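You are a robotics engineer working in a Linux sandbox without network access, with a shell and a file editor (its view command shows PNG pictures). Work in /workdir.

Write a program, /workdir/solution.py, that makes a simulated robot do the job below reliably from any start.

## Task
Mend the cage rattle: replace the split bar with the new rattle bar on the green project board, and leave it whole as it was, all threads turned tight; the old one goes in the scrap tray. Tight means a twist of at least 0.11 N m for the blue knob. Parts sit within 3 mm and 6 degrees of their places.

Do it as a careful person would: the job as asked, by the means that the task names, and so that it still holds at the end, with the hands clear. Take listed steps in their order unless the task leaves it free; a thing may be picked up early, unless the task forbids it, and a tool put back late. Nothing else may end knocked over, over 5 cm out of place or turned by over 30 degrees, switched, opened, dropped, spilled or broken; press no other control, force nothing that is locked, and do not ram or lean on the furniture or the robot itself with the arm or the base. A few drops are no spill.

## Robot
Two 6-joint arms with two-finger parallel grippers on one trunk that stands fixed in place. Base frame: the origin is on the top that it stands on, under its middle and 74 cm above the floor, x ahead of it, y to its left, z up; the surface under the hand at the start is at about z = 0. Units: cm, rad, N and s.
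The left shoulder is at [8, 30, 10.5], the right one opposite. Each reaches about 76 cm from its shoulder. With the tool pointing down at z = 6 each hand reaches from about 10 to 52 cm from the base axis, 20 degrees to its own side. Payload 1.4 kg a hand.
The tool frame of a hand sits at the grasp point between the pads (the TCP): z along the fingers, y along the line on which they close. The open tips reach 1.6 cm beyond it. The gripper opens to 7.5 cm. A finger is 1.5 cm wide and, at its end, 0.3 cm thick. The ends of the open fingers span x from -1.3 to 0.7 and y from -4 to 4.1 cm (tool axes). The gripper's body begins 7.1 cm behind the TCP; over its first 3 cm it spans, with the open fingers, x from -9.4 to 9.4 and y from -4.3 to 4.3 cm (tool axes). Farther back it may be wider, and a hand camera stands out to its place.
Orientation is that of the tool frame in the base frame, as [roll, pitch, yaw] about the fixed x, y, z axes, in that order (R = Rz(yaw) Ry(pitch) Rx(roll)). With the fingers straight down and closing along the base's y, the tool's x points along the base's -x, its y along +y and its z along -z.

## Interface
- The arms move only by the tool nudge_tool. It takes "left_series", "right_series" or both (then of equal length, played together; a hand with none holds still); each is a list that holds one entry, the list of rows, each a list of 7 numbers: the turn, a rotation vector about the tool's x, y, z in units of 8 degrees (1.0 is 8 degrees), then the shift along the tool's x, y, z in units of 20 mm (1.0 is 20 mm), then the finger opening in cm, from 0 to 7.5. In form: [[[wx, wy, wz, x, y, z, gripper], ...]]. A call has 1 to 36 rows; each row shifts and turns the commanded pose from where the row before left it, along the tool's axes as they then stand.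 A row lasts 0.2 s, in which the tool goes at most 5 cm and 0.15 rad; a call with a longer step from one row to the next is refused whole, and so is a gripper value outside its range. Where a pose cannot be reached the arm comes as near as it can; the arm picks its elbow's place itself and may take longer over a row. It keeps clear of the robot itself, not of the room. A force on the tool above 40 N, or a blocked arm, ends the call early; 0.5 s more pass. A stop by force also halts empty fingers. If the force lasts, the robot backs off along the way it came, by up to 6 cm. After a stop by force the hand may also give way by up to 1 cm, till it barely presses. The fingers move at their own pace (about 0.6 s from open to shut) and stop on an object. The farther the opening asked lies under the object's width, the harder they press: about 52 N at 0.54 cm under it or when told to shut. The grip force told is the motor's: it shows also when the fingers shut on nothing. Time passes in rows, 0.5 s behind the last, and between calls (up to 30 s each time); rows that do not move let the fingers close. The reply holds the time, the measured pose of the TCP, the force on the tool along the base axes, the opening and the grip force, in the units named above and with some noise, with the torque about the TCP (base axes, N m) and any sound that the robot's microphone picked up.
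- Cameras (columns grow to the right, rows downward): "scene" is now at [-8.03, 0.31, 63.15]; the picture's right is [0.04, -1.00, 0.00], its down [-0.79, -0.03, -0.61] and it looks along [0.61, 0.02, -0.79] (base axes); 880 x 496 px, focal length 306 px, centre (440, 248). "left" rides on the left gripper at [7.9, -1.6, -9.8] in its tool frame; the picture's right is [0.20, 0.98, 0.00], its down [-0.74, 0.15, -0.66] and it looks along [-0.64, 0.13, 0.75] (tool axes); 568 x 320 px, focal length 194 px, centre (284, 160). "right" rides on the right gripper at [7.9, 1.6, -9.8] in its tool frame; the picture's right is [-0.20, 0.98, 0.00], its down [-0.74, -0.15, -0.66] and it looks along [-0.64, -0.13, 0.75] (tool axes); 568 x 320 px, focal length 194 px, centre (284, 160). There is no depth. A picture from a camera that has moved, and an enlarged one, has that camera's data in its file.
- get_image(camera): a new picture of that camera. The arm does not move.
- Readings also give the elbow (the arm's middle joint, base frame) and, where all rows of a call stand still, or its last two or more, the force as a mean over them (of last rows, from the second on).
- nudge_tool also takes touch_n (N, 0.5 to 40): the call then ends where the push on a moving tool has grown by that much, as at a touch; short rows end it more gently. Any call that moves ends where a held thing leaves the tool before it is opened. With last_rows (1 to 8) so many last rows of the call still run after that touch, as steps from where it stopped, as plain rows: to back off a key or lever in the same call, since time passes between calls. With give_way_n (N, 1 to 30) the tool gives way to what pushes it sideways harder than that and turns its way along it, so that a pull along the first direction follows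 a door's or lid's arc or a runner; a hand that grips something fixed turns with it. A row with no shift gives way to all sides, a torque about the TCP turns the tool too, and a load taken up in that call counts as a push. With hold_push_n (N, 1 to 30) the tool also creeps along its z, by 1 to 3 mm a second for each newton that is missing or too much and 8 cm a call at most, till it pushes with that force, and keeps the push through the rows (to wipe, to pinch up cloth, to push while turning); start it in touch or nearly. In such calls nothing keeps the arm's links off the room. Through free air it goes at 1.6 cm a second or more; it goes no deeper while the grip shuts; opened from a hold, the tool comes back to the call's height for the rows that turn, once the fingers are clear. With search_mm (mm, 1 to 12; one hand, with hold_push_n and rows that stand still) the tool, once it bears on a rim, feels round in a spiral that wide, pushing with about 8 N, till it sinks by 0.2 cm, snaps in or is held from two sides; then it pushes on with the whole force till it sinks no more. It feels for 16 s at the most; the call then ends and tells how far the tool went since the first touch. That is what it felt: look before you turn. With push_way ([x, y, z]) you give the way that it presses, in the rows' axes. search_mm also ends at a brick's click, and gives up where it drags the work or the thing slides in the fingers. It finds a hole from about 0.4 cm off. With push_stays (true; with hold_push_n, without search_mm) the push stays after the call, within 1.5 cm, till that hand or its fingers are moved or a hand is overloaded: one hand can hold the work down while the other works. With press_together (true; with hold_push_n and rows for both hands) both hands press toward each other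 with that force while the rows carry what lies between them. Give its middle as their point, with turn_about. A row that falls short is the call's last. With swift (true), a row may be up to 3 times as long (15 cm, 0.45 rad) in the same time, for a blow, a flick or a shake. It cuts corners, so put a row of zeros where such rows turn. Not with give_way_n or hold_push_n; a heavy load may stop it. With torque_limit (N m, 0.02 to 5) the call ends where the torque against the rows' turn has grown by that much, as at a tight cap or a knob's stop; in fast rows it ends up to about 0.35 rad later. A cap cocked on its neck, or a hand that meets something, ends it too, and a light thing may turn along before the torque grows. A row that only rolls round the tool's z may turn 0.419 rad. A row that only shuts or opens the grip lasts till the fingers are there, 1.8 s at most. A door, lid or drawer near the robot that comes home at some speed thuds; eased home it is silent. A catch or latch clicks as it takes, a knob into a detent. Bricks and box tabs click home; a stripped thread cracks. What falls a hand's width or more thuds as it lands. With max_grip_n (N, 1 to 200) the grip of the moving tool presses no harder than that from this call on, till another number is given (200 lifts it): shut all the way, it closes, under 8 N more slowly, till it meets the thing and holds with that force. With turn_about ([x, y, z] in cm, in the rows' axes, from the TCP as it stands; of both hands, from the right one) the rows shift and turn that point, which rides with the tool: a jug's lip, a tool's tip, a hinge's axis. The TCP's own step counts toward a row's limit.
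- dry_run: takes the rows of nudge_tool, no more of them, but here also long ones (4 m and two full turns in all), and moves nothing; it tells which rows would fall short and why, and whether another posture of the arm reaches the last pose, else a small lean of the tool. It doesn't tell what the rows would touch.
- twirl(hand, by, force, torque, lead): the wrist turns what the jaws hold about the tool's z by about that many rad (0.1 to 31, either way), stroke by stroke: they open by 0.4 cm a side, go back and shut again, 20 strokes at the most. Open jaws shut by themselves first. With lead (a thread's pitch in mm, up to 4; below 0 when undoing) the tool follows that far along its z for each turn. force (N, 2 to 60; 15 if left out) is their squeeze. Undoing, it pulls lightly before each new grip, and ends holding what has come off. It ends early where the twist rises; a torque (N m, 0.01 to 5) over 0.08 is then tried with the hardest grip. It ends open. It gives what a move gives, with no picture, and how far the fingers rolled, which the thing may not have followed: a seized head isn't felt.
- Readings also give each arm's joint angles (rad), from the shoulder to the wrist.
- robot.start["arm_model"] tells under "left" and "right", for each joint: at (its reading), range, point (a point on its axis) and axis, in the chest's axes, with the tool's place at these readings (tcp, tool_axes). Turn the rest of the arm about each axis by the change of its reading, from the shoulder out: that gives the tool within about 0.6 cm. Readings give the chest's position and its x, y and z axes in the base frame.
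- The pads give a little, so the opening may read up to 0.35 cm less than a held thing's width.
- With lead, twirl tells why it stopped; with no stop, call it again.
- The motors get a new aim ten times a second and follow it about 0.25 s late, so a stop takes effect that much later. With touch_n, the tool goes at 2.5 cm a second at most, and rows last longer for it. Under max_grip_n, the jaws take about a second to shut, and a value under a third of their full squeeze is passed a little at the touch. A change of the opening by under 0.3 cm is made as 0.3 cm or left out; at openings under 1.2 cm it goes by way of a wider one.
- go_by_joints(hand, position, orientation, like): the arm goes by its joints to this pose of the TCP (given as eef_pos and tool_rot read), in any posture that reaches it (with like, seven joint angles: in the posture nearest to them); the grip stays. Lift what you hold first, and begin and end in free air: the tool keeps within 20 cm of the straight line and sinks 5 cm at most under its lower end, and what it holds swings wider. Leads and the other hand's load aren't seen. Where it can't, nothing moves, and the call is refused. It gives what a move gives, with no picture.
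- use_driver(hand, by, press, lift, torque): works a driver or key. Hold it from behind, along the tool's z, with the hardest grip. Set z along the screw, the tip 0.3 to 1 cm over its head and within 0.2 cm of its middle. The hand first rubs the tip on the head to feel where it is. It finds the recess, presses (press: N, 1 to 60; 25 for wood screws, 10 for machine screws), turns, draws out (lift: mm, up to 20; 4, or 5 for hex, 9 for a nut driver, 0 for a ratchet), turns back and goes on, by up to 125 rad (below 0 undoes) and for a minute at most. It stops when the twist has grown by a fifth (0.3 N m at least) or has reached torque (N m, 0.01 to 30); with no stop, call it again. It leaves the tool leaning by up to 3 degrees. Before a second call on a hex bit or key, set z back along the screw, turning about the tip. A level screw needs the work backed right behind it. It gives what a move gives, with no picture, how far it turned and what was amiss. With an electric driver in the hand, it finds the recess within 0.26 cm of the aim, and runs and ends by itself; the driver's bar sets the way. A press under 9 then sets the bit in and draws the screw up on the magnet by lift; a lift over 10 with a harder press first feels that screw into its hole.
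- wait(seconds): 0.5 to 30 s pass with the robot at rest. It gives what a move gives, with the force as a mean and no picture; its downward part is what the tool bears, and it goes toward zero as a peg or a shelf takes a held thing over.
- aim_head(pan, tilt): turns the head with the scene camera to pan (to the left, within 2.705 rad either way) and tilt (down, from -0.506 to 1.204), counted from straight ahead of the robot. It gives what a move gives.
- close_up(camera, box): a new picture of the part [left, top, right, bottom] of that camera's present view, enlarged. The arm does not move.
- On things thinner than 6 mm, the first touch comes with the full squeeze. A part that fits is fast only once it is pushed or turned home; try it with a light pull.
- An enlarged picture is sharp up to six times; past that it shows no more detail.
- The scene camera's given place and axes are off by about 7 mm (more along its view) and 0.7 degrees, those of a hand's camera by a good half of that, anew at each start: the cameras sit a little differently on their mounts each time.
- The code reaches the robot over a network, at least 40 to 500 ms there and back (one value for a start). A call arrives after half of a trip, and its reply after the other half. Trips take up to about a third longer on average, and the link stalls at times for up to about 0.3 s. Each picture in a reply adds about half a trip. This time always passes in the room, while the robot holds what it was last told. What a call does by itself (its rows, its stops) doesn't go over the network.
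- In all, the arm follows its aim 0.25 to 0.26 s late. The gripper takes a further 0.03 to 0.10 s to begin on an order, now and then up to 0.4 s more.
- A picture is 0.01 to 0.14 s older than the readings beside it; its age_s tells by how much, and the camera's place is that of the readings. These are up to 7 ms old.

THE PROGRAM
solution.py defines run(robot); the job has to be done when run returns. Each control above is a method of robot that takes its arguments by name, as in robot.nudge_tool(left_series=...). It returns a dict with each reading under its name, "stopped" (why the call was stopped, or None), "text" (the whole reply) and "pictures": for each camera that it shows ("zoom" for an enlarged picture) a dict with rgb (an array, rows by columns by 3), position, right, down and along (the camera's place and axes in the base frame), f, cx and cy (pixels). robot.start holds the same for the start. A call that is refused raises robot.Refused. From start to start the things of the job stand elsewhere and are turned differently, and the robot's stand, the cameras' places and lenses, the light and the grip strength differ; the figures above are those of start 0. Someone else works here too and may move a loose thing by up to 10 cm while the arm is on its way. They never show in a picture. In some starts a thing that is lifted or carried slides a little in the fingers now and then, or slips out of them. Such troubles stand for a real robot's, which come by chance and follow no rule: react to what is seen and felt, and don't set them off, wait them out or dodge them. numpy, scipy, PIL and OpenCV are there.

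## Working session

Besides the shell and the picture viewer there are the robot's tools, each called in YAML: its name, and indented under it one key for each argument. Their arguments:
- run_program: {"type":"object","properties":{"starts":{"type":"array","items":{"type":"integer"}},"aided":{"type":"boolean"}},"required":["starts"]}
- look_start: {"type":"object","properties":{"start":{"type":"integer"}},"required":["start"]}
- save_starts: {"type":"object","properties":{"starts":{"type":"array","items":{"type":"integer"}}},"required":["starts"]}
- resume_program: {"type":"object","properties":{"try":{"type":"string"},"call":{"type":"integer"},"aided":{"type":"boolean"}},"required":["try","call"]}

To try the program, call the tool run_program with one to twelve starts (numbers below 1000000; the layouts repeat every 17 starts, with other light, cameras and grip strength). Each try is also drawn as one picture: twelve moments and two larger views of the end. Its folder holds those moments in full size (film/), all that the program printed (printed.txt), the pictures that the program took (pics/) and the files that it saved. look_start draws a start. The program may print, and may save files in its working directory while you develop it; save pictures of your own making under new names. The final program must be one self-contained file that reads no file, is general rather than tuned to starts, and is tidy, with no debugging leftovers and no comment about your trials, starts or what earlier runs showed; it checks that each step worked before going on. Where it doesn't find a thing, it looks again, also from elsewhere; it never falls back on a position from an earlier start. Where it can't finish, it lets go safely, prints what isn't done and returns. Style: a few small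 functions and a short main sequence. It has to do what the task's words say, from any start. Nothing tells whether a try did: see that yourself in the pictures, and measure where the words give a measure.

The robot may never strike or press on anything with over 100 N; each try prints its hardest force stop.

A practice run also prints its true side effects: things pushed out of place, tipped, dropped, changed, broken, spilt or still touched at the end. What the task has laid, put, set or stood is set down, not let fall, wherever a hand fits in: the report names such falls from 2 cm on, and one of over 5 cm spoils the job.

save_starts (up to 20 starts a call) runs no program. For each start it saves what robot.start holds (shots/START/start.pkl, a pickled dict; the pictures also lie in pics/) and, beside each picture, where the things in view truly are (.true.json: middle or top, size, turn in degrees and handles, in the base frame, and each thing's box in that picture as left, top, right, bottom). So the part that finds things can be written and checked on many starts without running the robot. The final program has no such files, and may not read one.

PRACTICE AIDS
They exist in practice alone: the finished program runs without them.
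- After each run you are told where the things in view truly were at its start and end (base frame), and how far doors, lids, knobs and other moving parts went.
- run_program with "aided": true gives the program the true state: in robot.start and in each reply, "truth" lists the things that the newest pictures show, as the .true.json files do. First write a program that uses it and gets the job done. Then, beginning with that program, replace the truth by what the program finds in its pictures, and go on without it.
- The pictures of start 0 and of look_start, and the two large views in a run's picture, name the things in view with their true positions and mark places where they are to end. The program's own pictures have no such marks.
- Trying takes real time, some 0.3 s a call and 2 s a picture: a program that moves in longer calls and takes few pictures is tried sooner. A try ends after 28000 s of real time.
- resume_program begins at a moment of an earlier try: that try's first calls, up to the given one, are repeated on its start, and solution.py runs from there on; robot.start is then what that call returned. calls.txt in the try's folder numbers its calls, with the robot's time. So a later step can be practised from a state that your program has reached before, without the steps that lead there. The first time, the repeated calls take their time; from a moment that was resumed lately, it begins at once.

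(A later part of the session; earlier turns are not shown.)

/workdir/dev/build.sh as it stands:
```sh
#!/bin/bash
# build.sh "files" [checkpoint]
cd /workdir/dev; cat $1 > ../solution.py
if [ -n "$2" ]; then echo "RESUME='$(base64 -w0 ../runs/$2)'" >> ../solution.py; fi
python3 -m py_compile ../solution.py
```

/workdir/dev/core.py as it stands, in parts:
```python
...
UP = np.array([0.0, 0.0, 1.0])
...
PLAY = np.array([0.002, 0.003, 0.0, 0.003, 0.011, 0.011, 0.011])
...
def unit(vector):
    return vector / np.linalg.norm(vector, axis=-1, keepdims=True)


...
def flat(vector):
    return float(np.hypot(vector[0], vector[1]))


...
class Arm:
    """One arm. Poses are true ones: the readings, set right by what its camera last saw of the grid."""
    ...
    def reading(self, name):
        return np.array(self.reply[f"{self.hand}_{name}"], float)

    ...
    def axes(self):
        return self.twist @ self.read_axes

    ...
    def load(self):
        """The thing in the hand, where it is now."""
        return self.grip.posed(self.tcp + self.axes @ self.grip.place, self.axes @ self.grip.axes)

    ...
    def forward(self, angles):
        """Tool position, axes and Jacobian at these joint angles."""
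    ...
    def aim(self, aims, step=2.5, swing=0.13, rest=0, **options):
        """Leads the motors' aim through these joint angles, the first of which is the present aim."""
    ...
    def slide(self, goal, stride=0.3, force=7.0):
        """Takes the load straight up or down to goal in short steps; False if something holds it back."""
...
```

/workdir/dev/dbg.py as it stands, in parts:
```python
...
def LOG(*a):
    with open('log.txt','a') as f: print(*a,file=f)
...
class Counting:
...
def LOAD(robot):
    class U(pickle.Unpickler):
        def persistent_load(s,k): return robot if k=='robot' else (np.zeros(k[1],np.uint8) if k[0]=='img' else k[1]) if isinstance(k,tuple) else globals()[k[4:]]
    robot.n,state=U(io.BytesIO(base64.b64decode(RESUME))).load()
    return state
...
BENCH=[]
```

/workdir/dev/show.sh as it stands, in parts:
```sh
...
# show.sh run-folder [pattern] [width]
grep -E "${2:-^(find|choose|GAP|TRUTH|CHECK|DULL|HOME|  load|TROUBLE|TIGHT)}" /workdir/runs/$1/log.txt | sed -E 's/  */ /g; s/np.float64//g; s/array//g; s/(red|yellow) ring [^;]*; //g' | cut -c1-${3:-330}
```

```bash
cd /workdir; tail -n 4 runs/032_start3/log.txt | cut -c1-420; echo; sed -n '/CHECKPOINT scrap_split_bar/,$p' runs/032_start2/log.txt | grep -v -E "^      lag|register" | sed -E 's/  */ /g; s/np.float64//g; s/array//g; s/(red|yellow) ring [^;]*; //g' | cut -c1-330
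```

```text
choose left None (3.13, 0.46, np.float64(0.69)) [(array([17.91, 20.28,  2.71]), -39, np.float64(0.29)), (array([17.91, 20.28,  6.71]), -39, np.float64(0.29))]
travel left [27.65  2.4  13.35] [17.91 20.28  3.71] 14.2
l t 279.3 p [17.86 20.46  9.18] yaw -39 z [ 0.23 -0.17] F [ 1.  -1.5  2.1] M [0.02 0.03 0.04] w 2.7 35.8   ["left hand out of reach, approached as far as the arm can: row 14 (row 14: the arm would meet the robot's body; short by 1.2 cm and 0.0 rad)"]
      lag [0. 0. 0. 0. 0. 0. 0.] miss [-0.05  0.18  5.47]

CHECKPOINT scrap_split_bar 235
choose right None (8.36, 0.24, (0.39)) [(([ 41.04, -12.2 , 13. ]), -265, (0.7))]
travel right [ 38.86 -11.17 10.31] [ 41.04 -12.2 13. ] 10.3
r t 404.1 p [ 41.03 -12.23 13.04] yaw -265 z [-0.06 0.64] F [-3.5 -0.9 -1. ] M [-0.03 -0.01 -0.04] w 7.47 0.0 
choose left new bar (4.01, 0.53, (0.0)) [(([36.81, 15.29, 11.17]), -26, (0.3)), (([36.81, 15.29, 7.67]), -26, (0.3))]
travel left [33.05 32.2 15.28] [36.81 15.29 11.17] 11.2
l t 407.3 p [36.77 15.1 11.25] yaw -26 z [ 0.27 -0.13] F [-4.4 1.4 -1.4] M [0.06 0.03 0.03] w 2.34 0.1 
 refresh new bar [37. 15.24 0.8 ] d [0.04 0.02 0. ] yaw -0.1 tilt 0.0 share 1.00
l t 409.4 p [36.8 15.31 9.01] yaw -26 z [ 0.26 -0.13] F [ 0.5 -1. 1.6] M [-0.03 0.07 -0.03] w 2.34 0.1 
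 refresh new bar [36.97 15.25 0.8 ] d [-0.04 0.01 0. ] yaw -0.1 tilt 0.0 share 1.00
 nudge [ 0.07 0.12 -0.05]
l t 411.3 p [36.82 15.24 7.66] yaw -25 z [ 0.27 -0.13] F [-0.2 -0.1 1.1] M [ 0. 0.04 -0.04] w 2.34 0.2 
 refresh new bar [36.97 15.24 0.8 ] d [ 0. -0. 0.] yaw -0.1 tilt 0.0 share 1.00
 nudge [-0.08 -0.08 0.02]
l t 412.8 p [36.85 15.36 7.6 ] yaw -25 z [ 0.27 -0.13] F [ 2. -0.3 1.6] M [-0.01 0.05 -0.05] w 2.34 0.0 
 nudge [-0.04 -0.04 0.07]
l t 414.5 p [36.87 15.41 7.55] yaw -25 z [ 0.27 -0.12] F [1.6 0.3 1.5] M [ 0.02 0.03 -0.06] w 0.89 31.5 {'max_grip_n': 25} 
 slide [0. 0. 2.3]
l t 415.8 p [36.9 15.35 7.85] yaw -25 z [ 0.27 -0.13] F [-0.4 0. -2.1] M [-0.03 -0.02 -0.12] w 0.89 31.3 
 slide [-0.05 0.07 2. ]
l t 417.1 p [36.9 15.39 8.37] yaw -25 z [ 0.28 -0.13] F [ 0.3 0. -1.7] M [-0.03 -0.02 -0.06] w 0.89 31.4 
 slide [-0.07 0.04 1.48]
l t 418.4 p [36.94 15.44 8.91] yaw -25 z [ 0.28 -0.13] F [-0.1 0.2 -2.7] M [-0.04 -0.01 -0.01] w 0.89 31.0 
 slide [-0.1 -0. 0.94]
l t 419.7 p [36.98 15.42 9.38] yaw -25 z [ 0.28 -0.13] F [ 0.4 0.1 -2.5] M [-0.04 -0.01 -0.02] w 0.89 30.9 
 slide [-0.16 0.03 0.47]
l t 421.0 p [36.81 15.4 9.76] yaw -25 z [ 0.28 -0.13] F [ 0.8 0. -2.8] M [-0.06 -0.04 -0.07] w 0.89 30.9 
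 slide [0. 0.03 0.09]
TRUTH lifted bar [37.54 5.13 4.8 ] y96 t0; bar [34.64 3.83 4.8 ] y96 t0; bar [35.04 0.63 4.8 ] y96 t0; bar [38.14 0.03 4.8 ] y96 t0; bar [37.04 15.23 6.5 ] y90 t0; top [29.04 10.73 2.1 ] y124 t0; blue knob [26.94 20.23 1.9 ] y64 t0; split bar [ 36.74 -12.57 1.7 ] y120 t90; scrap tray [ 37.04 -12.27 1.9 ] y90 t0; foot [37.04 2.43
choose left None (0.56, 0.42, 0.06) [(([39.47, 2.86, 9.95]), -6, (0.3)), (([39.47, 2.86, 7.95]), -6, (0.3))]
travel left [36.81 15.4 9.76] [42.95 3.19 9.95] 9.8
l t 424.0 p [42.88 2.92 10.39] yaw -7 z [ 0.3 -0.03] F [-6. 3.9 -2.6] M [-0.05 -0.02 -0.08] w 0.89 31.3 
 refresh rattle [37.02 2.47 0.8 ] d [ 0.09 -0. 0. ] yaw 150.3 tilt 0.0 share 0.99
 load bar [43.06 2.8 3.52] d [0.01 0.09 0.06] axis [-0.42 -0.24] share 0.72
l t 427.0 p [39.2 2.82 9.62] yaw -7 z [ 0.28 -0.03] F [ 5. -3.2 2. ] M [ 0.01 0.06 -0.02] w 0.89 31.1 
 nudge [ 0.43 -0.07 0.28]
l t 428.3 p [39.8 2.54 10.22] yaw -7 z [ 0.3 -0.04] F [-4.3 3.3 -2.1] M [-0.03 0. -0.03] w 0.89 31.2 
 nudge [-0.3 0.31 -0.32]
l t 429.6 p [39.27 2.95 9.68] yaw -7 z [ 0.29 -0.03] F [ 4.9 -3.5 1.2] M [-0.02 0.06 -0.04] w 0.89 31.6 
 nudge [ 0.34 -0.2 0.22]
l t 430.7 p [39.82 2.57 10.18] yaw -7 z [ 0.3 -0.04] F [-5.1 3.7 -1.3] M [-0.04 -0.04 -0.03] w 0.89 31.1 
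 nudge [-0.32 0.28 -0.28]
l t 432.0 p [39.3 3.01 9.62] yaw -7 z [ 0.29 -0.03] F [ 3.8 -4.5 0.8] M [ 0.02 0.07 -0.03] w 0.88 31.2 
 nudge [ 0.31 -0.26 0.28]
l t 433.1 p [39.78 2.63 10.17] yaw -7 z [ 0.3 -0.04] F [-4.5 4.3 -2.4] M [-0.03 0.01 -0.03] w 0.88 31.4 
 refresh rattle [37.02 2.46 0.8 ] d [ 0. -0.01 0. ] yaw 150.4 tilt 0.0 share 0.97
 load bar [40.05 2.48 3.47] d [ 0.04 -0.1 0.01] axis [-0.57 0.64] share 0.71
 nudge [-0.35 0.28 -0.92]
l t 435.7 p [39.28 3.07 9.04] yaw -7 z [ 0.29 -0.03] F [ 5.7 -3.3 1.3] M [-0.01 0.06 -0.05] w 0.88 30.8 
 nudge [ 0.28 -0.24 0.2 ]
l t 436.8 p [39.65 2.71 9.55] yaw -7 z [ 0.3 -0.04] F [-4.1 3.2 -0.9] M [-0.07 -0.01 -0.03] w 0.88 31.0 
 nudge [-0.2 0.22 -0.32]
l t 437.9 p [39.34 2.99 9.07] yaw -7 z [ 0.29 -0.03] F [ 2.5 -2.2 1.7] M [-0.01 0.06 0.01] w 0.88 31.1 
 nudge [ 0.19 -0.14 0.17]
l t 439.0 p [39.56 2.83 9.37] yaw -7 z [ 0.3 -0.04] F [-4.6 2.9 -1.7] M [-0.04 0. -0.04] w 0.88 31.6 
 nudge [-0.08 0.07 -0.13]
l t 440.1 p [39.51 2.85 9.32] yaw -7 z [ 0.3 -0.03] F [ 0.8 -0.8 0.8] M [-0.01 0.03 0. ] w 0.88 31.1 
TRUTH hover bar [37.54 5.13 4.8 ] y96 t0; bar [34.64 3.83 4.8 ] y96 t0; bar [35.04 0.63 4.8 ] y96 t0; bar [38.14 0.03 4.8 ] y96 t0; bar [39.74 2.83 6.2 ] y107 t0; top [29.04 10.73 2.1 ] y124 t0; blue knob [26.94 20.23 1.9 ] y64 t0; split bar [ 36.74 -12.57 1.7 ] y120 t90; foot [37.04 2.43 5.7 ] y96 t0; scrap tray [ 37.04 -12.27 
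 slide [-0.02 0.03 -1.58]
l t 441.4 p [39.37 2.99 8.96] yaw -7 z [ 0.29 -0.03] F [ 3.4 -3.7 3.5] M [0.05 0.05 0. ] w 0.88 30.9 
 slide [ 0.16 -0.14 -1.22]
l t 442.6 p [39.36 2.99 8.91] yaw -7 z [ 0.29 -0.03] F [-2.4 1.7 2.7] M [ 0.03 0.06 -0.02] w 0.88 31.2 
 slide [ 0.17 -0.14 -1.17]
l t 443.6 p [39.33 2.93 8.84] yaw -7 z [ 0.29 -0.03] F [-5.2 2.6 3.9] M [ 0.06 0.09 -0.01] w 0.88 31.8 
 slide [ 0.22 -0.09 -1.1 ]
l t 444.7 p [39.51 2.94 8.77] yaw -7 z [ 0.29 -0.03] F [-5. 3.4 7.8] M [0.1 0.12 0.01] w 0.88 31.4 
 load bar [39.55 3. 2.03] d [-0.13 0.15 -0.18] axis [ 1.11 -1.11] share 0.77
HOME [-0.15 0.24 0.83]
TRUTH home bar [37.54 5.13 4.8 ] y96 t0; bar [34.64 3.83 4.8 ] y96 t0; bar [35.04 0.63 4.8 ] y96 t0; bar [38.14 0.03 4.8 ] y96 t0; bar [39.64 2.93 5.8 ] y107 t1; top [29.04 10.73 2.1 ] y124 t0; blue knob [26.94 20.23 1.9 ] y64 t0; split bar [ 36.74 -12.57 1.7 ] y120 t90; foot [37.04 2.43 5.7 ] y96 t0; scrap tray [ 37.04 -12.27 1
 slide [0. 0. 1.17]
l t 447.1 p [39.53 2.89 8.94] yaw -7 z [ 0.29 -0.03] F [-3.3 1.9 4.9] M [0.07 0.06 0. ] w 0.88 31.1 
 slide [-0.03 0.04 1.13]
l t 448.3 p [39.58 2.87 8.99] yaw -7 z [ 0.29 -0.03] F [-4.4 2.8 -0.2] M [0. 0.04 0. ] w 0.88 31.3 
 refresh rattle [37.02 2.46 0.8 ] d [-0. -0. 0.] yaw 150.3 tilt 0.0 share 0.97
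 load bar [39.67 2.99 1.99] d [ 0.05 -0.01 -0.03] axis [ 1.47 -1.44] share 0.79
l t 450.9 p [39.68 2.53 9.73] yaw -7 z [ 0.32 -0.06] F [ 4.1 -2.8 0.8] M [ 0.07 0.01 -0.03] w 0.88 31.7 
 nudge [-0.26 0.4 0.37]
l t 452.2 p [39.5 2.82 10.04] yaw -7 z [ 0.32 -0.06] F [ 4. -4. 0.9] M [0.07 0.02 0.01] w 0.88 31.2 
 nudge [-0.09 0.12 0.06]
l t 453.2 p [39.46 2.88 10.13] yaw -6 z [ 0.32 -0.06] F [ 4.3 -4.6 1.7] M [ 0.08 -0.03 0.01] w 0.88 31.1 
 nudge [-0.05 0.08 -0.03]
l t 454.4 p [39.31 2.98 10.11] yaw -6 z [ 0.32 -0.06] F [ 4.2 -3. 1.5] M [ 0.05 0.03 -0.03] w 0.88 31.2 
 nudge [ 0.12 -0.04 -0.01]
l t 455.4 p [39.32 2.99 10.1 ] yaw -6 z [ 0.32 -0.06] F [ 3.3 -3. 1.1] M [ 0.05 0.02 -0.02] w 0.88 30.8 
 nudge [ 0.11 -0.05 0. ]
l t 456.5 p [39.36 3.02 10.1 ] yaw -6 z [ 0.32 -0.06] F [-1.8 0.3 -0.5] M [ 0.03 -0.03 -0.01] w 0.88 31.0 
 refresh rattle [37.02 2.46 0.8 ] d [ 0. -0. 0.] yaw 150.3 tilt 0.0 share 0.97
 load bar [39.57 2.81 3.27] d [-0.08 -0.02 0.2 ] axis [0.01 0.79] share 0.73
 nudge [ 0.14 -0.06 -0.72]
l t 458.9 p [39.64 2.86 9.82] yaw -6 z [ 0.33 -0.06] F [0.1 1. 1.2] M [0.05 0. 0.02] w 0.88 31.1 
 nudge [-0.18 0.11 -0.58]
l t 460.2 p [39.51 3.05 8.95] yaw -6 z [ 0.32 -0.06] F [ 4.4 -2.5 1.6] M [ 0.06 -0.02 0.02] w 0.88 31.1 
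 nudge [-0.01 -0.11 0.3 ]
l t 461.3 p [39.61 2.84 9.26] yaw -6 z [ 0.33 -0.06] F [ 3. -2.1 0.6] M [ 0.02 -0.02 -0.03] w 0.88 30.9 
 nudge [-0.15 0.14 -0.02]
l t 462.4 p [39.53 2.96 9.16] yaw -6 z [ 0.32 -0.06] F [ 4.7 -4. 1.3] M [ 0.03 -0.03 0. ] w 0.88 30.8 
 nudge [-0.05 0.01 0.09]
TRUTH hover bar [37.54 5.13 4.8 ] y96 t0; bar [34.64 3.83 4.8 ] y96 t0; bar [35.04 0.63 4.8 ] y96 t0; bar [38.14 0.03 4.8 ] y96 t0; bar [39.74 2.83 6. ] y107 t2; top [29.04 10.73 2.1 ] y124 t0; blue knob [26.94 20.23 1.9 ] y64 t0; split bar [ 36.74 -12.57 1.7 ] y120 t90; foot [37.04 2.43 5.7 ] y96 t0; scrap tray [ 37.04 -12.27 1
 slide [-0.05 0.01 -1.41]
l t 463.8 p [39.35 3.07 8.92] yaw -6 z [ 0.32 -0.05] F [ 4.6 -3.8 1.8] M [ 0.01 -0.03 -0.01] w 0.88 31.3 
 slide [ 0.17 -0.14 -1.17]
l t 464.8 p [39.42 2.99 8.82] yaw -6 z [ 0.32 -0.06] F [-1.1 0.8 -1.1] M [0.06 0.01 0.02] w 0.88 31.3 
 slide [ 0.08 -0.05 -1.07]
l t 465.9 p [39.52 2.95 8.68] yaw -6 z [ 0.32 -0.06] F [ 1. -0.2 1.4] M [0.07 0.02 0.04] w 0.88 31.6 
 slide [-0.04 0. -0.93]
l t 467.0 p [39.42 2.89 8.37] yaw -6 z [ 0.32 -0.06] F [ 0.9 0.1 -0.2] M [ 0.06 0. -0.02] w 0.88 30.7 
 slide [ 0.07 0.07 -0.62]
l t 468.1 p [39.46 2.89 8.11] yaw -6 z [ 0.32 -0.06] F [ 2.3 -0.6 1.2] M [ 0.03 0. -0.04] w 0.88 31.1 
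 slide [ 0.03 0.07 -0.36]
l t 469.2 p [39.46 2.96 7.88] yaw -6 z [ 0.32 -0.06] F [ 1.9 -1.6 1.4] M [0.05 0.02 0.05] w 0.88 31.1 
 slide [ 0.03 0. -0.13]
l t 470.3 p [39.47 2.99 7.85] yaw -6 z [ 0.32 -0.06] F [ 3.1 -2.9 5.8] M [0.08 0.05 0.03] w 0.88 31.2 
 slide [ 0.02 -0.03 -0.1 ]
l t 471.4 p [39.47 2.97 7.8 ] yaw -6 z [ 0.32 -0.06] F [-2.4 1. 3.7] M [0.1 0.01 0.03] w 0.88 30.7 
 slide [ 0.02 -0.01 -0.05]
 load bar [39.69 2.81 0.99] d [ 0.01 0.01 -0.22] axis [-0.2 0.97] share 0.72
HOME [-0.01 0.06 -0.21]
TRUTH home bar [37.54 5.13 4.8 ] y96 t0; bar [34.64 3.83 4.8 ] y96 t0; bar [35.04 0.63 4.8 ] y96 t0; bar [38.14 0.03 4.8 ] y96 t0; bar [39.64 2.83 4.8 ] y107 t2; top [29.04 10.73 2.1 ] y124 t0; blue knob [26.94 20.23 1.9 ] y64 t0; split bar [ 36.74 -12.57 1.7 ] y120 t90; foot [37.04 2.43 5.7 ] y96 t0; scrap tray [ 37.04 -12.27 1
l t 473.8 p [39.51 2.98 7.88] yaw -6 z [ 0.32 -0.06] F [0. 0.7 0.3] M [0.05 0.04 0.05] w 2.38 0.1 
l t 475.7 p [39.53 2.9 11.48] yaw -6 z [ 0.33 -0.07] F [-4.1 3.2 -2. ] M [-0.04 -0.08 -0.02] w 2.38 0.0 
TRUTH new_bar bar [37.54 5.13 4.8 ] y96 t0; bar [34.64 3.83 4.8 ] y96 t0; bar [35.04 0.63 4.8 ] y96 t0; bar [38.14 0.03 4.8 ] y96 t0; bar [39.74 2.73 4.8 ] y107 t0; top [29.04 10.73 2.1 ] y124 t0; blue knob [26.94 20.23 1.9 ] y64 t0; split bar [ 36.74 -12.57 1.7 ] y120 t90; foot [37.04 2.43 5.7 ] y96 t0; scrap tray [ 37.04 -12.2
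CHECKPOINT new_bar 311
travel left [39.53 2.9 11.48] [33. 32.01 15. ] 12.2
l t 480.0 p [32.9 31.74 15.16] yaw 17 z [0.09 0.02] F [-4.3 -1.2 -2.3] M [ 0.06 -0.05 0.04] w 2.38 0.0 
choose right None (0.56, 0.91, (-0.68)) [(([35.48, -5. , 8.26]), -12, (0.72)), (([35.88, -3.06, 6.01]), -12, (0.72)), (([36.2 , -1.52, 4.2 ]), -12, (0.72))]
travel right [ 40.83 -12.5 12.95] [35.48 -5. 8.26] 8.3
r t 489.1 p [35.36 -5.02 8.25] yaw -11 z [0.13 0.64] F [3.8 1. 0. ] M [0.02 0.01 0.04] w 0.0 0.1 
 refresh rattle [36.98 2.46 0.8 ] d [-0.04 0.01 0. ] yaw 150.5 tilt 0.0 share 0.97
r t 491.0 p [35.72 -3.05 5.96] yaw -11 z [0.14 0.65] F [ 0.2 -1.4 2.1] M [0.02 0.02 0.05] w 0.0 0.0 
r t 492.7 p [36.06 -1.53 4.08] yaw -12 z [0.13 0.64] F [-3.8 -1.5 -0.6] M [-0.01 0.01 0.04] w 0.0 0.1 
r t 493.8 p [36.57 -1.22 4.37] yaw -11 z [0.15 0.65] F [-3.5 -1.5 0.2] M [-0.01 -0.11 -0.02] w 0.0 0.1 
r t 494.9 p [36.18 -1.49 4.11] yaw -11 z [0.13 0.65] F [ 1.6 1.3 -0.1] M [ 0. -0.03 -0.04] w 0.0 0.1 
r t 496.6 p [36.21 -1.46 3.46] yaw -12 z [0.13 0.65] F [-1.5 -1.1 4.2] M [-0.01 0.01 0.01] w 0.0 0.0 
r t 498.5 p [36.15 -1.66 3.04] yaw -13 z [0.13 0.64] F [ 1.3 -0.7 14.6] M [ 0.04 -0.13 -0.02] w 0.0 0.1 
r t 500.2 p [36.15 -1.79 2.86] yaw -13 z [0.13 0.63] F [-2.3 -0.9 19.6] M [ 0.17 -0.16 0.05] w 0.0 0.0 
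choose left top (2.5, 0.72, (0.0)) [(([28.81, 10.9 , 7.55]), -40, (0.3)), (([28.81, 10.9 , 4.05]), -40, (0.3))]
travel left [32.9 31.74 15.16] [28.81 10.9 7.55] 7.6
l t 503.8 p [28.97 10.82 7.54] yaw -40 z [ 0.23 -0.19] F [-1.8 0.7 0.5] M [-0.02 0.09 0.02] w 4.58 0.0 
 refresh top [29.06 10.69 0.8 ] d [-0. -0. 0.] yaw 176.4 tilt 0.0 share 1.00
l t 505.8 p [28.87 11.04 5.08] yaw -40 z [ 0.23 -0.19] F [-1.7 1.5 1.1] M [ 0. 0.06 -0.02] w 4.58 0.0 
 refresh top [29.06 10.69 0.8 ] d [-0. -0. 0.] yaw 176.4 tilt 0.0 share 0.94
 nudge [-0.04 -0.19 0.29]
l t 507.3 p [28.92 10.73 5.23] yaw -40 z [ 0.23 -0.19] F [-1.5 2.3 -0.8] M [-0.03 -0.01 -0.05] w 4.58 0.1 
 nudge [-0.12 0.17 0.12]
l t 508.8 p [28.85 10.92 3.82] yaw -40 z [ 0.22 -0.19] F [-0.6 -0.3 2.5] M [0.09 0.02 0.08] w 4.58 0.0 
 refresh top [29.06 10.69 0.8 ] d [-0. 0. 0.] yaw 176.4 tilt 0.0 share 0.89
 nudge [-0.07 0. 0.22]
l t 510.2 p [28.91 10.89 3.87] yaw -40 z [ 0.23 -0.19] F [-0.5 -0.3 -0.7] M [ 0.03 -0.02 0.04] w 4.58 0.0 
 nudge [-0.1 0. 0.18]
l t 511.3 p [28.86 10.81 3.94] yaw -41 z [ 0.23 -0.19] F [ 1.5 -0.3 -2.1] M [0.01 0. 0.02] w 4.58 0.1 
 nudge [-0.05 0.09 0.11]
l t 512.4 p [28.91 10.83 4.01] yaw -40 z [ 0.23 -0.19] F [ 0.8 -1.3 -1.4] M [ 0. -0.08 0. ] w 4.58 0.1 
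 nudge [-0.1 0.07 0.04]
l t 513.5 p [28.84 10.79 4.19] yaw -41 z [ 0.23 -0.19] F [ 4. -2.5 -0.2] M [-0.02 -0.05 -0.01] w 4.58 0.1 
l t 515.0 p [28.8 10.85 4.25] yaw -41 z [ 0.23 -0.19] F [-3.5 1.8 1.2] M [ 0. -0.03 -0.01] w 3.02 30.3 {'max_grip_n': 30} 
 slide [0. 0. 1.]
l t 516.3 p [28.64 10.94 4.54] yaw -41 z [ 0.23 -0.19] F [ 2.6 -1.3 -0.1] M [0.03 0. 0. ] w 3.02 30.1 
 slide [ 0.16 -0.09 0.71]
l t 517.6 p [28.76 10.92 4.96] yaw -41 z [ 0.23 -0.19] F [ 0.6 0.3 -2.4] M [ 0.03 -0.05 0.03] w 3.02 30.2 
 slide [ 0.04 -0.07 0.29]
l t 518.7 p [28.89 10.87 5.27] yaw -41 z [ 0.23 -0.2 ] F [ 0.9 -0.5 -2.1] M [ 0. -0.03 -0.02] w 3.02 30.3 
 slide [-0.1 -0.01 -0.02]
choose left None (0.73, 0.27, 0.04) [(([36.82, 2.72, 14.95]), -67, (0.3)), (([36.82, 2.72, 10.75]), -67, (0.3))]
travel left [28.89 10.87 5.27] [36.82 2.72 14.95] 15.8
l t 522.1 p [36.86 2.53 15.52] yaw -67 z [ 0.13 -0.28] F [0.3 1.1 0.2] M [ 0.06 -0.05 0.04] w 2.99 28.7 
TRUTH top hover bar [37.54 5.13 4.7 ] y96 t0; bar [34.74 3.83 4.7 ] y96 t0; bar [35.04 0.73 4.7 ] y96 t0; bar [38.14 0.03 4.7 ] y96 t0; bar [39.74 2.83 4.7 ] y107 t0; top [36.94 1.93 12.8 ] y98 t1; blue knob [26.94 20.23 1.8 ] y64 t0; split bar [ 36.74 -12.57 1.6 ] y120 t90; foot [37.04 2.53 5.6 ] y96 t0; scrap tray [ 37.04 -12.
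 refresh rattle [37.01 2.51 0.8 ] d [0.02 0.05 0. ] yaw 150.3 tilt 0.0 share 0.91
 load top [36.85 1.92 11.46] d [-0.18 -0.05 -0.49] axis [1.79 0.53] share 0.72
l t 524.5 p [36.82 2.95 15.15] yaw -67 z [ 0.16 -0.26] F [ 4.2 -2.9 0.6] M [0.02 0.08 0.01] w 2.99 29.4 
 nudge [ 0.04 -0.18 0.29]
l t 525.6 p [37.15 2.65 15.71] yaw -67 z [ 0.18 -0.28] F [-5.1 3.9 -3.2] M [-0.06 0.01 0. ] w 2.99 28.6 
 nudge [-0.36 0.17 -0.27]
l t 526.7 p [36.6 2.96 15.09] yaw -67 z [ 0.16 -0.26] F [ 5.2 -3.4 2.4] M [0.03 0.06 0.01] w 2.99 28.6 
 nudge [ 0.26 -0.2 0.35]
l t 527.8 p [37.03 2.59 15.78] yaw -67 z [ 0.17 -0.28] F [-4.7 2.8 -3.4] M [-0.06 0.02 -0.02] w 2.99 28.8 
 nudge [-0.24 0.23 -0.34]
l t 528.9 p [36.61 2.93 15.11] yaw -67 z [ 0.16 -0.26] F [ 4.9 -2.6 1.3] M [ 0. 0.06 -0.01] w 2.99 29.2 
 nudge [ 0.24 -0.16 0.33]
l t 530.0 p [36.95 2.68 15.68] yaw -67 z [ 0.17 -0.28] F [-4. 3.3 -3. ] M [-0.06 0.01 -0.03] w 2.99 29.0 
 refresh rattle [37.01 2.51 0.8 ] d [-0. -0. 0.] yaw 150.3 tilt 0.0 share 0.93
 load top [37.05 2.33 11.86] d [-0.02 0.02 0.13] axis [-2.42 -1.04] share 0.75
l t 532.1 p [37.01 2.88 14.89] yaw -67 z [ 0.13 -0.3 ] F [0.3 0.9 0.9] M [0.03 0.05 0.05] w 2.99 29.2 
 nudge [-0.02 0.02 -0.09]
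TRUTH over post top [37.04 2.43 12.3 ] y98 t0; foot [37.04 2.53 5.6 ] y96 t0
CHECKPOINT overpost 351
 slide [-0.02 0.02 -2.19]
l t 533.5 p [36.95 2.87 14.34] yaw -67 z [ 0.13 -0.3 ] F [ 3.1 -1.4 2. ] M [0.06 0.03 0.05] w 2.99 28.9 
 slide [ 0.05 0.02 -1.64]
l t 534.6 p [36.97 2.88 13.99] yaw -67 z [ 0.13 -0.3 ] F [ 3.3 -3. 1.6] M [0.04 0.01 0.02] w 2.99 28.9 
 slide [ 0.04 0. -1.29]
l t 535.7 p [37.02 2.84 13.88] yaw -67 z [ 0.13 -0.3 ] F [ 1.6 -0.9 0.9] M [0.08 0.03 0. ] w 2.99 29.1 
 slide [-0.02 0.04 -1.18]
l t 536.8 p [37. 2.82 13.39] yaw -67 z [ 0.13 -0.29] F [ 3.3 -3. 1.1] M [0.06 0.02 0.04] w 2.99 28.5 
 slide [ 0.01 0.06 -0.69]
l t 537.8 p [37.01 2.9 13.05] yaw -67 z [ 0.13 -0.29] F [ 4.8 -3.8 1.5] M [0.03 0.02 0.07] w 2.99 29.2 
 slide [ 0. -0.02 -0.35]
l t 538.9 p [37.04 2.87 12.72] yaw -67 z [ 0.13 -0.29] F [ 1.6 -1.3 0.2] M [0.07 0. 0.06] w 2.99 29.5 
 slide [-0.03 0.01 -0.02]
 refresh rattle [37.01 2.52 0.8 ] d [0.01 0. 0. ] yaw 150.4 tilt 0.0 share 0.95
 load top [36.98 2.45 8.84] d [0.03 0.01 0.02] axis [0.2 0.05] share 0.67
 nudge [ 0.03 0.07 -0.04]
l t 540.8 p [36.95 2.87 12.58] yaw -67 z [ 0.12 -0.29] F [ 3.8 -3.3 2.1] M [0.04 0.02 0.05] w 2.99 28.8 
 nudge [ 0.05 -0.02 -0.01]
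TRUTH over bars bar [37.54 5.13 4.7 ] y96 t0; bar [34.74 3.83 4.7 ] y96 t0; bar [35.04 0.73 4.7 ] y96 t0; bar [38.14 0.13 4.7 ] y96 t0; bar [39.74 2.83 4.7 ] y107 t0; top [37.04 2.53 10. ] y98 t1; blue knob [26.94 20.23 1.8 ] y64 t0; split bar [ 36.84 -12.57 1.6 ] y120 t90; foot [37.04 2.53 5.6 ] y96 t0; scrap tray [ 37.04 -12.2
 slide [ 0.05 -0.02 -1.66]
l t 542.2 p [37.03 2.79 12.48] yaw -67 z [ 0.13 -0.29] F [ 2.4 -2.1 0.7] M [ 0.04 -0.01 0.01] w 2.99 29.6 
 slide [-0.04 0.07 -1.56]
l t 543.3 p [36.98 2.84 12.01] yaw -67 z [ 0.12 -0.29] F [ 4.2 -3.4 2.2] M [0.02 0.05 0.02] w 2.99 28.8 
 slide [ 0.02 0.01 -1.09]
l t 544.4 p [36.99 2.86 11.73] yaw -67 z [ 0.12 -0.29] F [ 4.5 -3.2 0.8] M [0.08 0.04 0.02] w 2.99 29.2 
 slide [ 0.01 -0.01 -0.81]
l t 545.5 p [36.96 2.87 11.53] yaw -67 z [ 0.12 -0.29] F [ 3.2 -3.6 1.2] M [0.06 0.04 0.06] w 2.99 29.2 
 slide [ 0.04 -0.02 -0.61]
l t 546.6 p [36.95 2.9 11.3 ] yaw -67 z [ 0.12 -0.29] F [ 4.4 -3.7 0.8] M [0.04 0.03 0.05] w 2.99 29.4 
 slide [ 0.05 -0.05 -0.38]
l t 547.7 p [37.03 2.81 11.17] yaw -67 z [ 0.13 -0.29] F [ 2.8 -2.3 1.1] M [0.04 0.02 0.05] w 2.99 28.8 
 slide [-0.04 0.05 -0.25]
l t 548.8 p [36.95 2.76 11.14] yaw -68 z [ 0.13 -0.3 ] F [ 4.5 -2.5 5.7] M [0.04 0.14 0.05] w 2.99 29.0 
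 slide [ 0.04 0.12 -0.22]
l t 549.9 p [37. 2.81 11.06] yaw -67 z [ 0.13 -0.3 ] F [-1.1 -1. 6.1] M [0.06 0.1 0.03] w 2.99 28.7 
 slide [-0.04 0.09 -0.14]
l t 550.9 p [37.03 2.83 11.05] yaw -67 z [ 0.13 -0.3 ] F [ 3. -2.1 7.4] M [0.06 0.09 0.02] w 2.99 28.6 
 slide [-0.07 0.07 -0.13]
l t 552.0 p [37.04 2.87 10.99] yaw -67 z [ 0.13 -0.31] F [-0.1 -1.8 11.5] M [0.06 0.11 0.01] w 2.99 28.7 
 load top [37.07 2.46 7.38] d [-0.02 0.01 -0.04] axis [0.06 0.64] share 0.71
HOME [ 0.06 -0.06 0.08]
TRUTH home bar [37.64 5.13 4.7 ] y96 t0; bar [34.74 3.83 4.7 ] y96 t1; bar [35.14 0.63 4.7 ] y96 t1; bar [38.24 0.03 4.7 ] y96 t1; bar [39.74 2.83 4.7 ] y107 t0; top [37.14 2.43 8.6 ] y98 t0; blue knob [26.94 20.23 1.8 ] y64 t0; split bar [ 36.84 -12.57 1.6 ] y120 t90; foot [37.04 2.53 5.6 ] y96 t0; scrap tray [ 37.04 -12.27 1.8
l t 554.1 p [36.95 2.95 10.88] yaw -68 z [ 0.13 -0.31] F [ 1.2 -1.5 1.4] M [0.03 0.01 0.01] w 4.59 0.0 
l t 556.0 p [36.92 2.95 14.44] yaw -68 z [ 0.13 -0.3 ] F [-4.8 2. -2.6] M [-0.03 -0.04 0. ] w 4.59 0.3 
TRUTH put_top_back bar [37.64 5.13 4.7 ] y96 t0; bar [34.74 3.83 4.7 ] y96 t0; bar [35.14 0.73 4.7 ] y95 t0; bar [38.24 0.13 4.7 ] y95 t0; bar [39.74 2.83 4.7 ] y106 t0; top [37.04 2.53 8.6 ] y97 t0; blue knob [26.94 20.23 1.8 ] y64 t0; split bar [ 36.84 -12.57 1.6 ] y120 t90; foot [37.04 2.53 5.6 ] y96 t0; scrap tray [ 37.04 -1
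CHECKPOINT put_top_back 377
```

```bash
cd /workdir; cat > dev/t20.py <<'EOF'

def run(robot):
    robot = Counting(robot)
    bench = LOAD(robot); BENCH.append(bench)
    arm=bench.left
    global TRACE
    TRACE=lambda *a:None
    arm.slide(arm.load.place+2*UP,stride=0.5)
    d=unit(np.array([0.6,-0.5,0.62]))
    for size in (0.3,0.12):
      for per in (0.4,0.1,0.04):
        out=[]
        for s in (1,1,-1,-1,1,-1,1,-1):
            p=arm.tcp;q=arm.angles
            now=arm.angles+arm.lag
            change=np.linalg.pinv(arm.forward(now)[2])@np.r_[s*size*d,0,0,0]
            arm.aim([now,now+change],step=per,rest=1)
            LOG(size,per,s,'along %.2f'%((arm.tcp-p)@d*s),'err',arm.tcp-p-s*size*d,'dq',1000*change[[0,1,3,4,5,6]],1000*(arm.angles-q)[[0,1,3,4,5,6]],arm.reading('contact_force'))
            arm.lag=np.zeros(7)
EOF
dev/build.sh "core.py see.py bench.py dbg.py t20.py" 032_start2/ck_overpost.pkl
```

```text
(no output)
```

resume_program:
  try: "032_start2"
  call: 351

```text
start 2: the program ran to its end; ended at 612 s after 53 calls; force stops 0; side effects: rattle foot is still touched; rattle top is still touched; picture: runs/033_start2/film.png
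truly, at the start (base frame, cm): red rattle ring middle [38.5, 2.0, 3.0], turned 90.0 degrees; rattle bar middle [39.3, 4.6, 4.8], turned 90.0 degrees; rattle bar middle [36.3, 3.6, 4.8], turned 90.0 degrees; rattle bar middle [36.3, 0.4, 4.8], turned 90.0 degrees; rattle bar middle [38.5, 15.0, 4.4], turned 90.0 degrees; rattle top middle [38.5, 2.0, 8.7], turned 90.0 degrees; blue knob middle [38.5, 2.0, 11.1], turned 90.0 degrees; rattle scrap top [38.5, -12.5, 1.2], turned 90.0 degrees; scrap tray middle [38.5, -12.5, 1.9], turned 90.0 degrees; pink t-shirt middle [23.9, 50.7, 3.2], its own corners (two of the hem, then the upper outer ends) [[34.1, 53.4, 0.2], [25.2, 54.9, 0.1], [16.6, 57.9, 0.3], [27.7, 41.4, 0.1]], the middle of its top edge [14.3, 47.3, 0.9], 23% lying open; rattle foot middle [38.5, 2.0, 5.7], turned 90.0 degrees; green project board middle [38.5, 2.0, 1.2], turned 90.0 degrees
truly, at the end (base frame, cm): red rattle ring middle [38.6, 2.4, 2.9], turned 97.0 degrees; yellow rattle ring middle [38.6, 2.4, 4.4], turned 97.0 degrees; rattle bar middle [39.2, 5.1, 4.7], turned 96.0 degrees; rattle bar middle [36.3, 3.8, 4.7], turned 96.0 degrees; rattle bar middle [36.7, 0.6, 4.7], turned 96.0 degrees; rattle bar middle [39.8, 0.0, 4.7], turned 96.0 degrees; rattle bar middle [41.4, 2.7, 4.7], turned 107.0 degrees; rattle top middle [38.3, 2.5, 13.8], turned 98.0 degrees; blue knob middle [28.5, 20.1, 1.8], turned 64.0 degrees; split bar middle [38.4, -12.7, 1.6], turned 120.0 degrees; rattle scrap top [38.7, -12.4, 1.1], turned 90.0 degrees; rattle foot middle [38.7, 2.4, 5.6], turned 96.0 degrees; green project board middle [38.7, 2.1, 1.2], turned 90.0 degrees; scrap tray middle [38.7, -12.4, 1.8], turned 90.0 degrees
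```

```bash
cd /workdir; grep along runs/033_start2/log.txt | sed -E 's/  */ /g' | cut -c1-250
```

```text
0.3 0.4 1 along 0.18 err [-0.06 0.1 -0.05] dq [ 0.2 14.71 -29.8 15.05 0.06 0.19] [ -1.02 10.42 -21.71 12.86 -0.79 -1.23] [-5.9 3.4 -3.9]
0.3 0.4 1 along 0.31 err [ 0.03 -0.01 -0.02] dq [ 0.18 15.1 -30.57 15.44 0.06 0.18] [ 0.28 16.03 -31.44 14.9 0.99 0.36] [-5.1 3.3 -4.1]
0.3 0.4 -1 along 0.52 err [-0.11 0.04 -0.22] dq [ -0.18 -15.69 31.8 -16.07 -0.06 -0.17] [ 0.52 -2.52 18.34 1.07 -0.1 1.36] [ 5. -3.5 2.7]
0.3 0.4 -1 along 0.45 err [-0.11 0.07 -0.08] dq [ -0.18 -15.3 31.08 -15.74 -0.05 -0.17] [ 0.02 -15.38 33.68 -12.37 -0.5 -0.96] [ 5.7 -4. 2.4]
0.3 0.4 1 along 0.67 err [ 0.19 -0.18 0.26] dq [ 0.18 14.68 -29.83 15.11 0.05 0.17] [ 0.79 6.06 -24.76 -1.86 0.42 1.37] [-3.9 2.7 -3.2]
0.3 0.4 -1 along 0.72 err [-0.3 0.16 -0.26] dq [ -0.17 -15.16 30.73 -15.54 -0.05 -0.17] [ 1.24 -9.81 30.42 -0.26 -0.11 -0.37] [ 4.6 -3. 2.1]
0.3 0.4 1 along 0.71 err [ 0.29 -0.11 0.29] dq [ 0.17 14.6 -29.64 15.01 0.05 0.16] [ -2.44 6.05 -25.64 -2.34 -1.15 -0.5 ] [-3.6 2.6 -3.9]
0.3 0.4 -1 along 0.71 err [-0.25 0.09 -0.35] dq [ -0.18 -15.08 30.55 -15.43 -0.06 -0.17] [ 2.22 -4.71 26.11 0.58 1.08 0.28] [ 1.7 -1.8 0.3]
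0.3 0.1 1 along 0.72 err [ 0.18 -0.09 0.42] dq [ 0.17 14.58 -29.62 15.01 0.05 0.16] [ -1.24 3.27 -26.86 1.81 -1.4 -1.27] [-4.1 3.5 -3.5]
0.3 0.1 1 along 0.35 err [ 0.01 -0.08 0.01] dq [ 0.17 15.11 -30.58 15.44 0.06 0.17] [ 2. 16.41 -33.06 14.84 1.36 0.34] [-3.5 3.2 -3.2]
0.3 0.1 -1 along 0.69 err [-0.12 0.17 -0.37] dq [ -0.16 -15.74 31.87 -16.1 -0.05 -0.16] [-1.33 -4.45 26.87 -1.44 0.8 0.84] [ 5.3 -3.5 2. ]
0.3 0.1 -1 along 0.33 err [ 0.04 0.08 -0.02] dq [ -0.17 -15.17 30.82 -15.62 -0.05 -0.16] [ -2.63 -12.65 27.49 -11.78 -1.4 -2.06] [ 4.8 -4.1 2. ]
0.3 0.1 1 along 0.48 err [ 0.07 -0.05 0.18] dq [ 0.18 14.67 -29.81 15.1 0.05 0.18] [ -0.17 2.13 -16.22 -1.46 -0.53 0.55] [-3.9 3.5 -3.1]
0.3 0.1 -1 along 0.52 err [-0.08 0.06 -0.23] dq [ -0.19 -14.99 30.39 -15.36 -0.06 -0.18] [ 0.13 -3.58 20.47 -1.33 0.52 -0.59] [ 5.4 -3.5 2.5]
0.3 0.1 1 along 0.61 err [ 0.13 -0.17 0.24] dq [ 0.19 14.59 -29.66 15.03 0.05 0.18] [ 1.51 2.85 -19.03 -4.52 0.62 2.08] [-5.1 3.4 -4. ]
0.3 0.1 -1 along 0.71 err [-0.22 0.19 -0.29] dq [ -0.18 -14.97 30.34 -15.34 -0.06 -0.17] [ -0.92 -10.07 32.26 -3.44 -1.32 -1.23] [ 4.5 -3.2 2.9]
0.3 0.04 1 along 0.65 err [ 0.17 -0.11 0.3 ] dq [ 0.18 14.38 -29.21 14.8 0.05 0.18] [ 0.13 5.77 -26.21 1.85 1.07 0.46] [-4.3 2.4 -3.6]
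0.3 0.04 1 along 0.36 err [-0.02 -0.08 0.05] dq [ 0.18 14.87 -30.12 15.22 0.06 0.18] [ 1.37 14.41 -31.28 14.25 -1.52 -0.16] [-5. 3.4 -3.3]
0.3 0.04 -1 along 0.66 err [-0.13 0.16 -0.32] dq [ -0.17 -15.45 31.3 -15.81 -0.05 -0.17] [-1.04 -3.34 23.03 1.43 0.58 0.15] [ 3.2 -2.6 0.5]
0.3 0.04 -1 along 0.33 err [-0.03 0.01 -0.01] dq [ -0.18 -14.97 30.43 -15.42 -0.05 -0.17] [ 0.08 -16.38 32.95 -16.59 0.02 0.08] [ 4.4 -3.1 2.1]
0.3 0.04 1 along 0.61 err [ 0.12 -0.13 0.28] dq [ 0.18 14.4 -29.26 14.82 0.05 0.17] [ 1.24 4.19 -22.99 0.2 1.12 0.56] [-4.4 3.6 -4. ]
0.3 0.04 -1 along 0.46 err [-0.04 0.03 -0.19] dq [ -0.17 -14.84 30.06 -15.19 -0.05 -0.17] [-0.27 -2.63 17.6 -1.16 -0.49 -0.72] [ 3.3 -2.8 1.2]
0.3 0.04 1 along 0.44 err [ 0.04 -0.01 0.18] dq [ 0.17 14.5 -29.45 14.91 0.05 0.17] [ -0.48 2.48 -16.98 1.3 -0.65 -0.1 ] [-4.2 3.8 -3.5]
0.3 0.04 -1 along 0.28 err [ 0.04 -0.03 -0.03] dq [ -0.18 -14.83 30.04 -15.17 -0.06 -0.17] [-0.21 -2.64 11.86 -1.36 0.04 0.33] [ 3.3 -2.4 1.9]
0.12 0.4 1 along -0.01 err [-0.06 0.07 -0.08] dq [ 0.07 5.84 -11.85 5.99 0.02 0.07] [ 0.04 2.23 -3.27 2.86 0.89 -0.25] [ 1.6 -1.6 0.5]
0.12 0.4 1 along 0.31 err [ 0.07 -0.08 0.18] dq [ 0.07 5.86 -11.89 6.02 0.02 0.07] [ 0.22 -1.62 -5.99 -4.58 -0.58 1.33] [-4. 3.5 -3.5]
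0.12 0.4 -1 along 0.23 err [-0.04 0.02 -0.13] dq [-0.07 -5.91 11.98 -6.05 -0.02 -0.07] [-0.32 0.99 5.5 2.24 -1.52 -1.82] [ 3.1 -1. 2.2]
0.12 0.4 -1 along 0.29 err [-0.06 0.07 -0.17] dq [-0.07 -5.87 11.9 -6.02 -0.02 -0.07] [ 0.21 -1.24 10.32 -0.13 2.24 1.55] [ 4.7 -4. 2.5]
0.12 0.4 1 along 0.26 err [ 0.05 -0.07 0.13] dq [ 0.07 5.79 -11.76 5.96 0.02 0.07] [ 0.39 2.17 -10.35 0.54 -0.56 0.69] [-2.6 1.9 -3. ]
0.12 0.4 -1 along 0.34 err [-0.09 0.13 -0.17] dq [-0.07 -5.87 11.9 -6.02 -0.02 -0.07] [-1.28 -2.71 12.47 0.8 -0.63 -2.03] [ 1.5 -1.6 -1.2]
0.12 0.4 1 along 0.41 err [ 0.11 -0.14 0.26] dq [ 0.07 5.77 -11.73 5.94 0.02 0.07] [ 1.24 0.92 -13.01 -1.71 0.48 0.67] [-1.2 1.3 -2.4]
0.12 0.4 -1 along 0.22 err [-0.01 0.08 -0.1 ] dq [-0.07 -5.87 11.91 -6.02 -0.02 -0.07] [-1.55 0.18 5.54 2.61 -0.68 -1.92] [ 3.5 -2.6 1.2]
0.12 0.1 1 along 0.29 err [ 0.05 -0.08 0.17] dq [ 0.07 5.83 -11.83 5.99 0.02 0.07] [ 1.27 -0.93 -6.94 -3.14 1.52 2.14] [-4.2 2.5 -3.8]
0.12 0.1 1 along 0.19 err [ 0.02 -0.03 0.08] dq [ 0.07 5.89 -11.93 6.03 0.02 0.07] [ 0.52 4.1 -11.82 3.97 0.64 1.13] [-3.4 3.3 -3.9]
0.12 0.1 -1 along 0.25 err [-0.07 0.02 -0.14] dq [-0.07 -5.97 12.1 -6.11 -0.02 -0.07] [-0.22 0.16 7.17 1.83 -2.39 -1.81] [ 3.1 -2.3 0.5]
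0.12 0.1 -1 along 0.28 err [-0.05 0.09 -0.15] dq [-0.07 -5.92 11.99 -6.07 -0.02 -0.07] [-0.58 -1.98 10.75 -0.17 0.95 -1.02] [ 4.4 -3.5 2.3]
0.12 0.1 1 along -0.01 err [-0.09 0.03 -0.09] dq [ 0.07 5.83 -11.84 6. 0.02 0.07] [ 0.89 -0.23 1.18 -1.14 0.27 0.86] [-2.1 1.2 -3.4]
0.12 0.1 -1 along 0.16 err [ 0. -0.02 -0.09] dq [-0.07 -5.82 11.83 -5.99 -0.02 -0.07] [ 0.34 -0.68 6.98 -1.81 0.06 -0.41] [ 5.3 -4.4 1.9]
0.12 0.1 1 along 0.24 err [0.08 0.04 0.15] dq [ 0.07 5.77 -11.73 5.95 0.02 0.07] [-1.81 -0.33 -7.47 -0.05 -0.03 -0.4 ] [-1.8 1. -3.3]
0.12 0.1 -1 along -0.01 err [ 0.07 -0.06 0.09] dq [-0.07 -5.83 11.83 -5.99 -0.02 -0.07] [ 0. 0.3 -1.27 0.98 0. -0. ] [ 1.9 -0.7 -0.7]
0.12 0.04 1 along 0.16 err [ 0.02 -0.02 0.04] dq [ 0.07 5.84 -11.85 6. 0.02 0.07] [-0.42 1.44 -5.88 -0.51 -1.43 0.41] [-3. 1.8 -3.6]
0.12 0.04 1 along 0.33 err [ 0.09 -0.15 0.14] dq [ 0.07 5.88 -11.93 6.03 0.02 0.07] [ 1.39 2.16 -10.19 -3.07 -0.41 0.39] [-5.1 3.8 -4. ]
0.12 0.04 -1 along 0.28 err [-0.05 0.07 -0.16] dq [-0.07 -5.96 12.08 -6.1 -0.02 -0.07] [-0.67 0.57 7.06 2.6 -0.12 -0.52] [ 2.4 -2. 1.6]
0.12 0.04 -1 along 0.39 err [-0.2 0.13 -0.14] dq [-0.07 -5.9 11.98 -6.06 -0.02 -0.07] [ 0.4 -6.79 17.37 -0.36 -0.1 -0.41] [ 4.4 -3.9 1.7]
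0.12 0.04 1 along 0.03 err [-0.06 0.04 -0.05] dq [ 0.07 5.78 -11.74 5.94 0.02 0.07] [ 0.96 0.11 -0.96 -0.25 2.08 1.12] [-0.6 0.3 -2. ]
0.12 0.04 -1 along 0.11 err [-0.01 0.01 0.03] dq [-0.07 -5.79 11.75 -5.95 -0.02 -0.07] [-0.47 -2.46 4.99 0.3 -1.06 -0.93] [ 0.3 -0.8 0.2]
0.12 0.04 1 along 0.24 err [ 0.03 -0.09 0.1 ] dq [ 0.07 5.75 -11.68 5.91 0.02 0.07] [ 1.08 1.48 -8.08 -1.19 -0.36 1.36] [-3.3 2.5 -2.6]
0.12 0.04 -1 along 0.25 err [ 0.01 0.09 -0.15] dq [-0.07 -5.81 11.79 -5.96 -0.02 -0.07] [-1.69 -0.58 8.79 -0.3 0.17 -1.95] [ 5.1 -3.2 2.7]
```

```bash
cd /workdir; grep CHECKPOINT runs/032_start4/log.txt; cat > dev/t20.py <<'EOF'

def step2(self, way, wrist=False, learn=True):
    angles=self.angles
    J=self.forward(angles)[2]
    if wrist:
        change=np.linalg.pinv(J)@np.r_[0,0,way[2],0,0,0]
        reach=self.load.place-self.tcp
        Jp=J[:3]+np.cross(J[3:].T,reach).T
        W=np.array([0.15,0.15,0,0.15,1,1,0.])
        change=change+W*(np.linalg.pinv(Jp*W)@np.r_[way[:2],0])
    else:
        change=np.linalg.pinv(J)@np.r_[way,0,0,0]
    sense=np.sign(change)*(np.abs(change)>0.001)
    extra=np.where(sense!=0,self.pl*sense-self.lag,0)
    now=angles+self.lag
    self.aim([now,now+change+extra],step=0.6,rest=1)
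    moved=self.angles-angles
    rev=np.abs(extra)>self.pl
    if learn: self.pl=np.clip(self.pl+np.where(rev,0.2*(change-moved)*sense,0),0.3*PLAY,3*PLAY)
    self.lag=np.where(np.abs(moved)>0.0015,self.pl*np.sign(moved),np.clip(self.lag,-self.pl,self.pl))
def run(robot):
    robot = Counting(robot)
    bench = LOAD(robot); BENCH.append(bench)
    arm=bench.left
    global TRACE,LOG
    TRACE=lambda *a:None
    arm.slide(arm.load.place+3*UP,stride=0.5)
    home=arm.load.place
    rng=np.random.default_rng(0)
    goals=rng.normal(0,0.17,(12,3))
    old=Arm.step
    for name,f,g in (('plain',lambda w:old(arm,w),0.8),('play',lambda w:step2(arm,w),0.9),('wrist',lambda w:step2(arm,w,True),0.9)):
        arm.pl=PLAY.copy(); counts=[];first=[]
        for goal in goals:
            for k in range(7):
                miss=home+goal-arm.load.place
                if k==1: first.append(np.linalg.norm(miss*[1,1,0.5]))
                if np.linalg.norm(miss*[1,1,0.5])<0.07: break
                f(g*miss)
            counts.append(k)
        LOG('RES',name,counts,np.array(first),1000*arm.pl,np.degrees(arm.load.axes[:2,2]))
        for s in (-1,1,-1,1):
            goal=home+(s-1)*UP*1.0;dev=[]
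            for k in range(14):
                miss=goal-arm.load.place; dev.append(flat(miss))
                if abs(miss[2])<0.1: break
                f(np.r_[0.7*miss[:2],np.clip(miss[2],-0.25,0.25)])
            LOG('RES   slide',s,np.array(dev))
EOF
dev/build.sh "core.py see.py bench.py dbg.py t20.py" 032_start2/ck_overpost.pkl
```

```text
CHECKPOINT survey 16
CHECKPOINT take_knob_off 172
CHECKPOINT take_top_off 199
CHECKPOINT scrap_split_bar 234
CHECKPOINT new_bar 279
CHECKPOINT overpost 320
CHECKPOINT put_top_back 345
```

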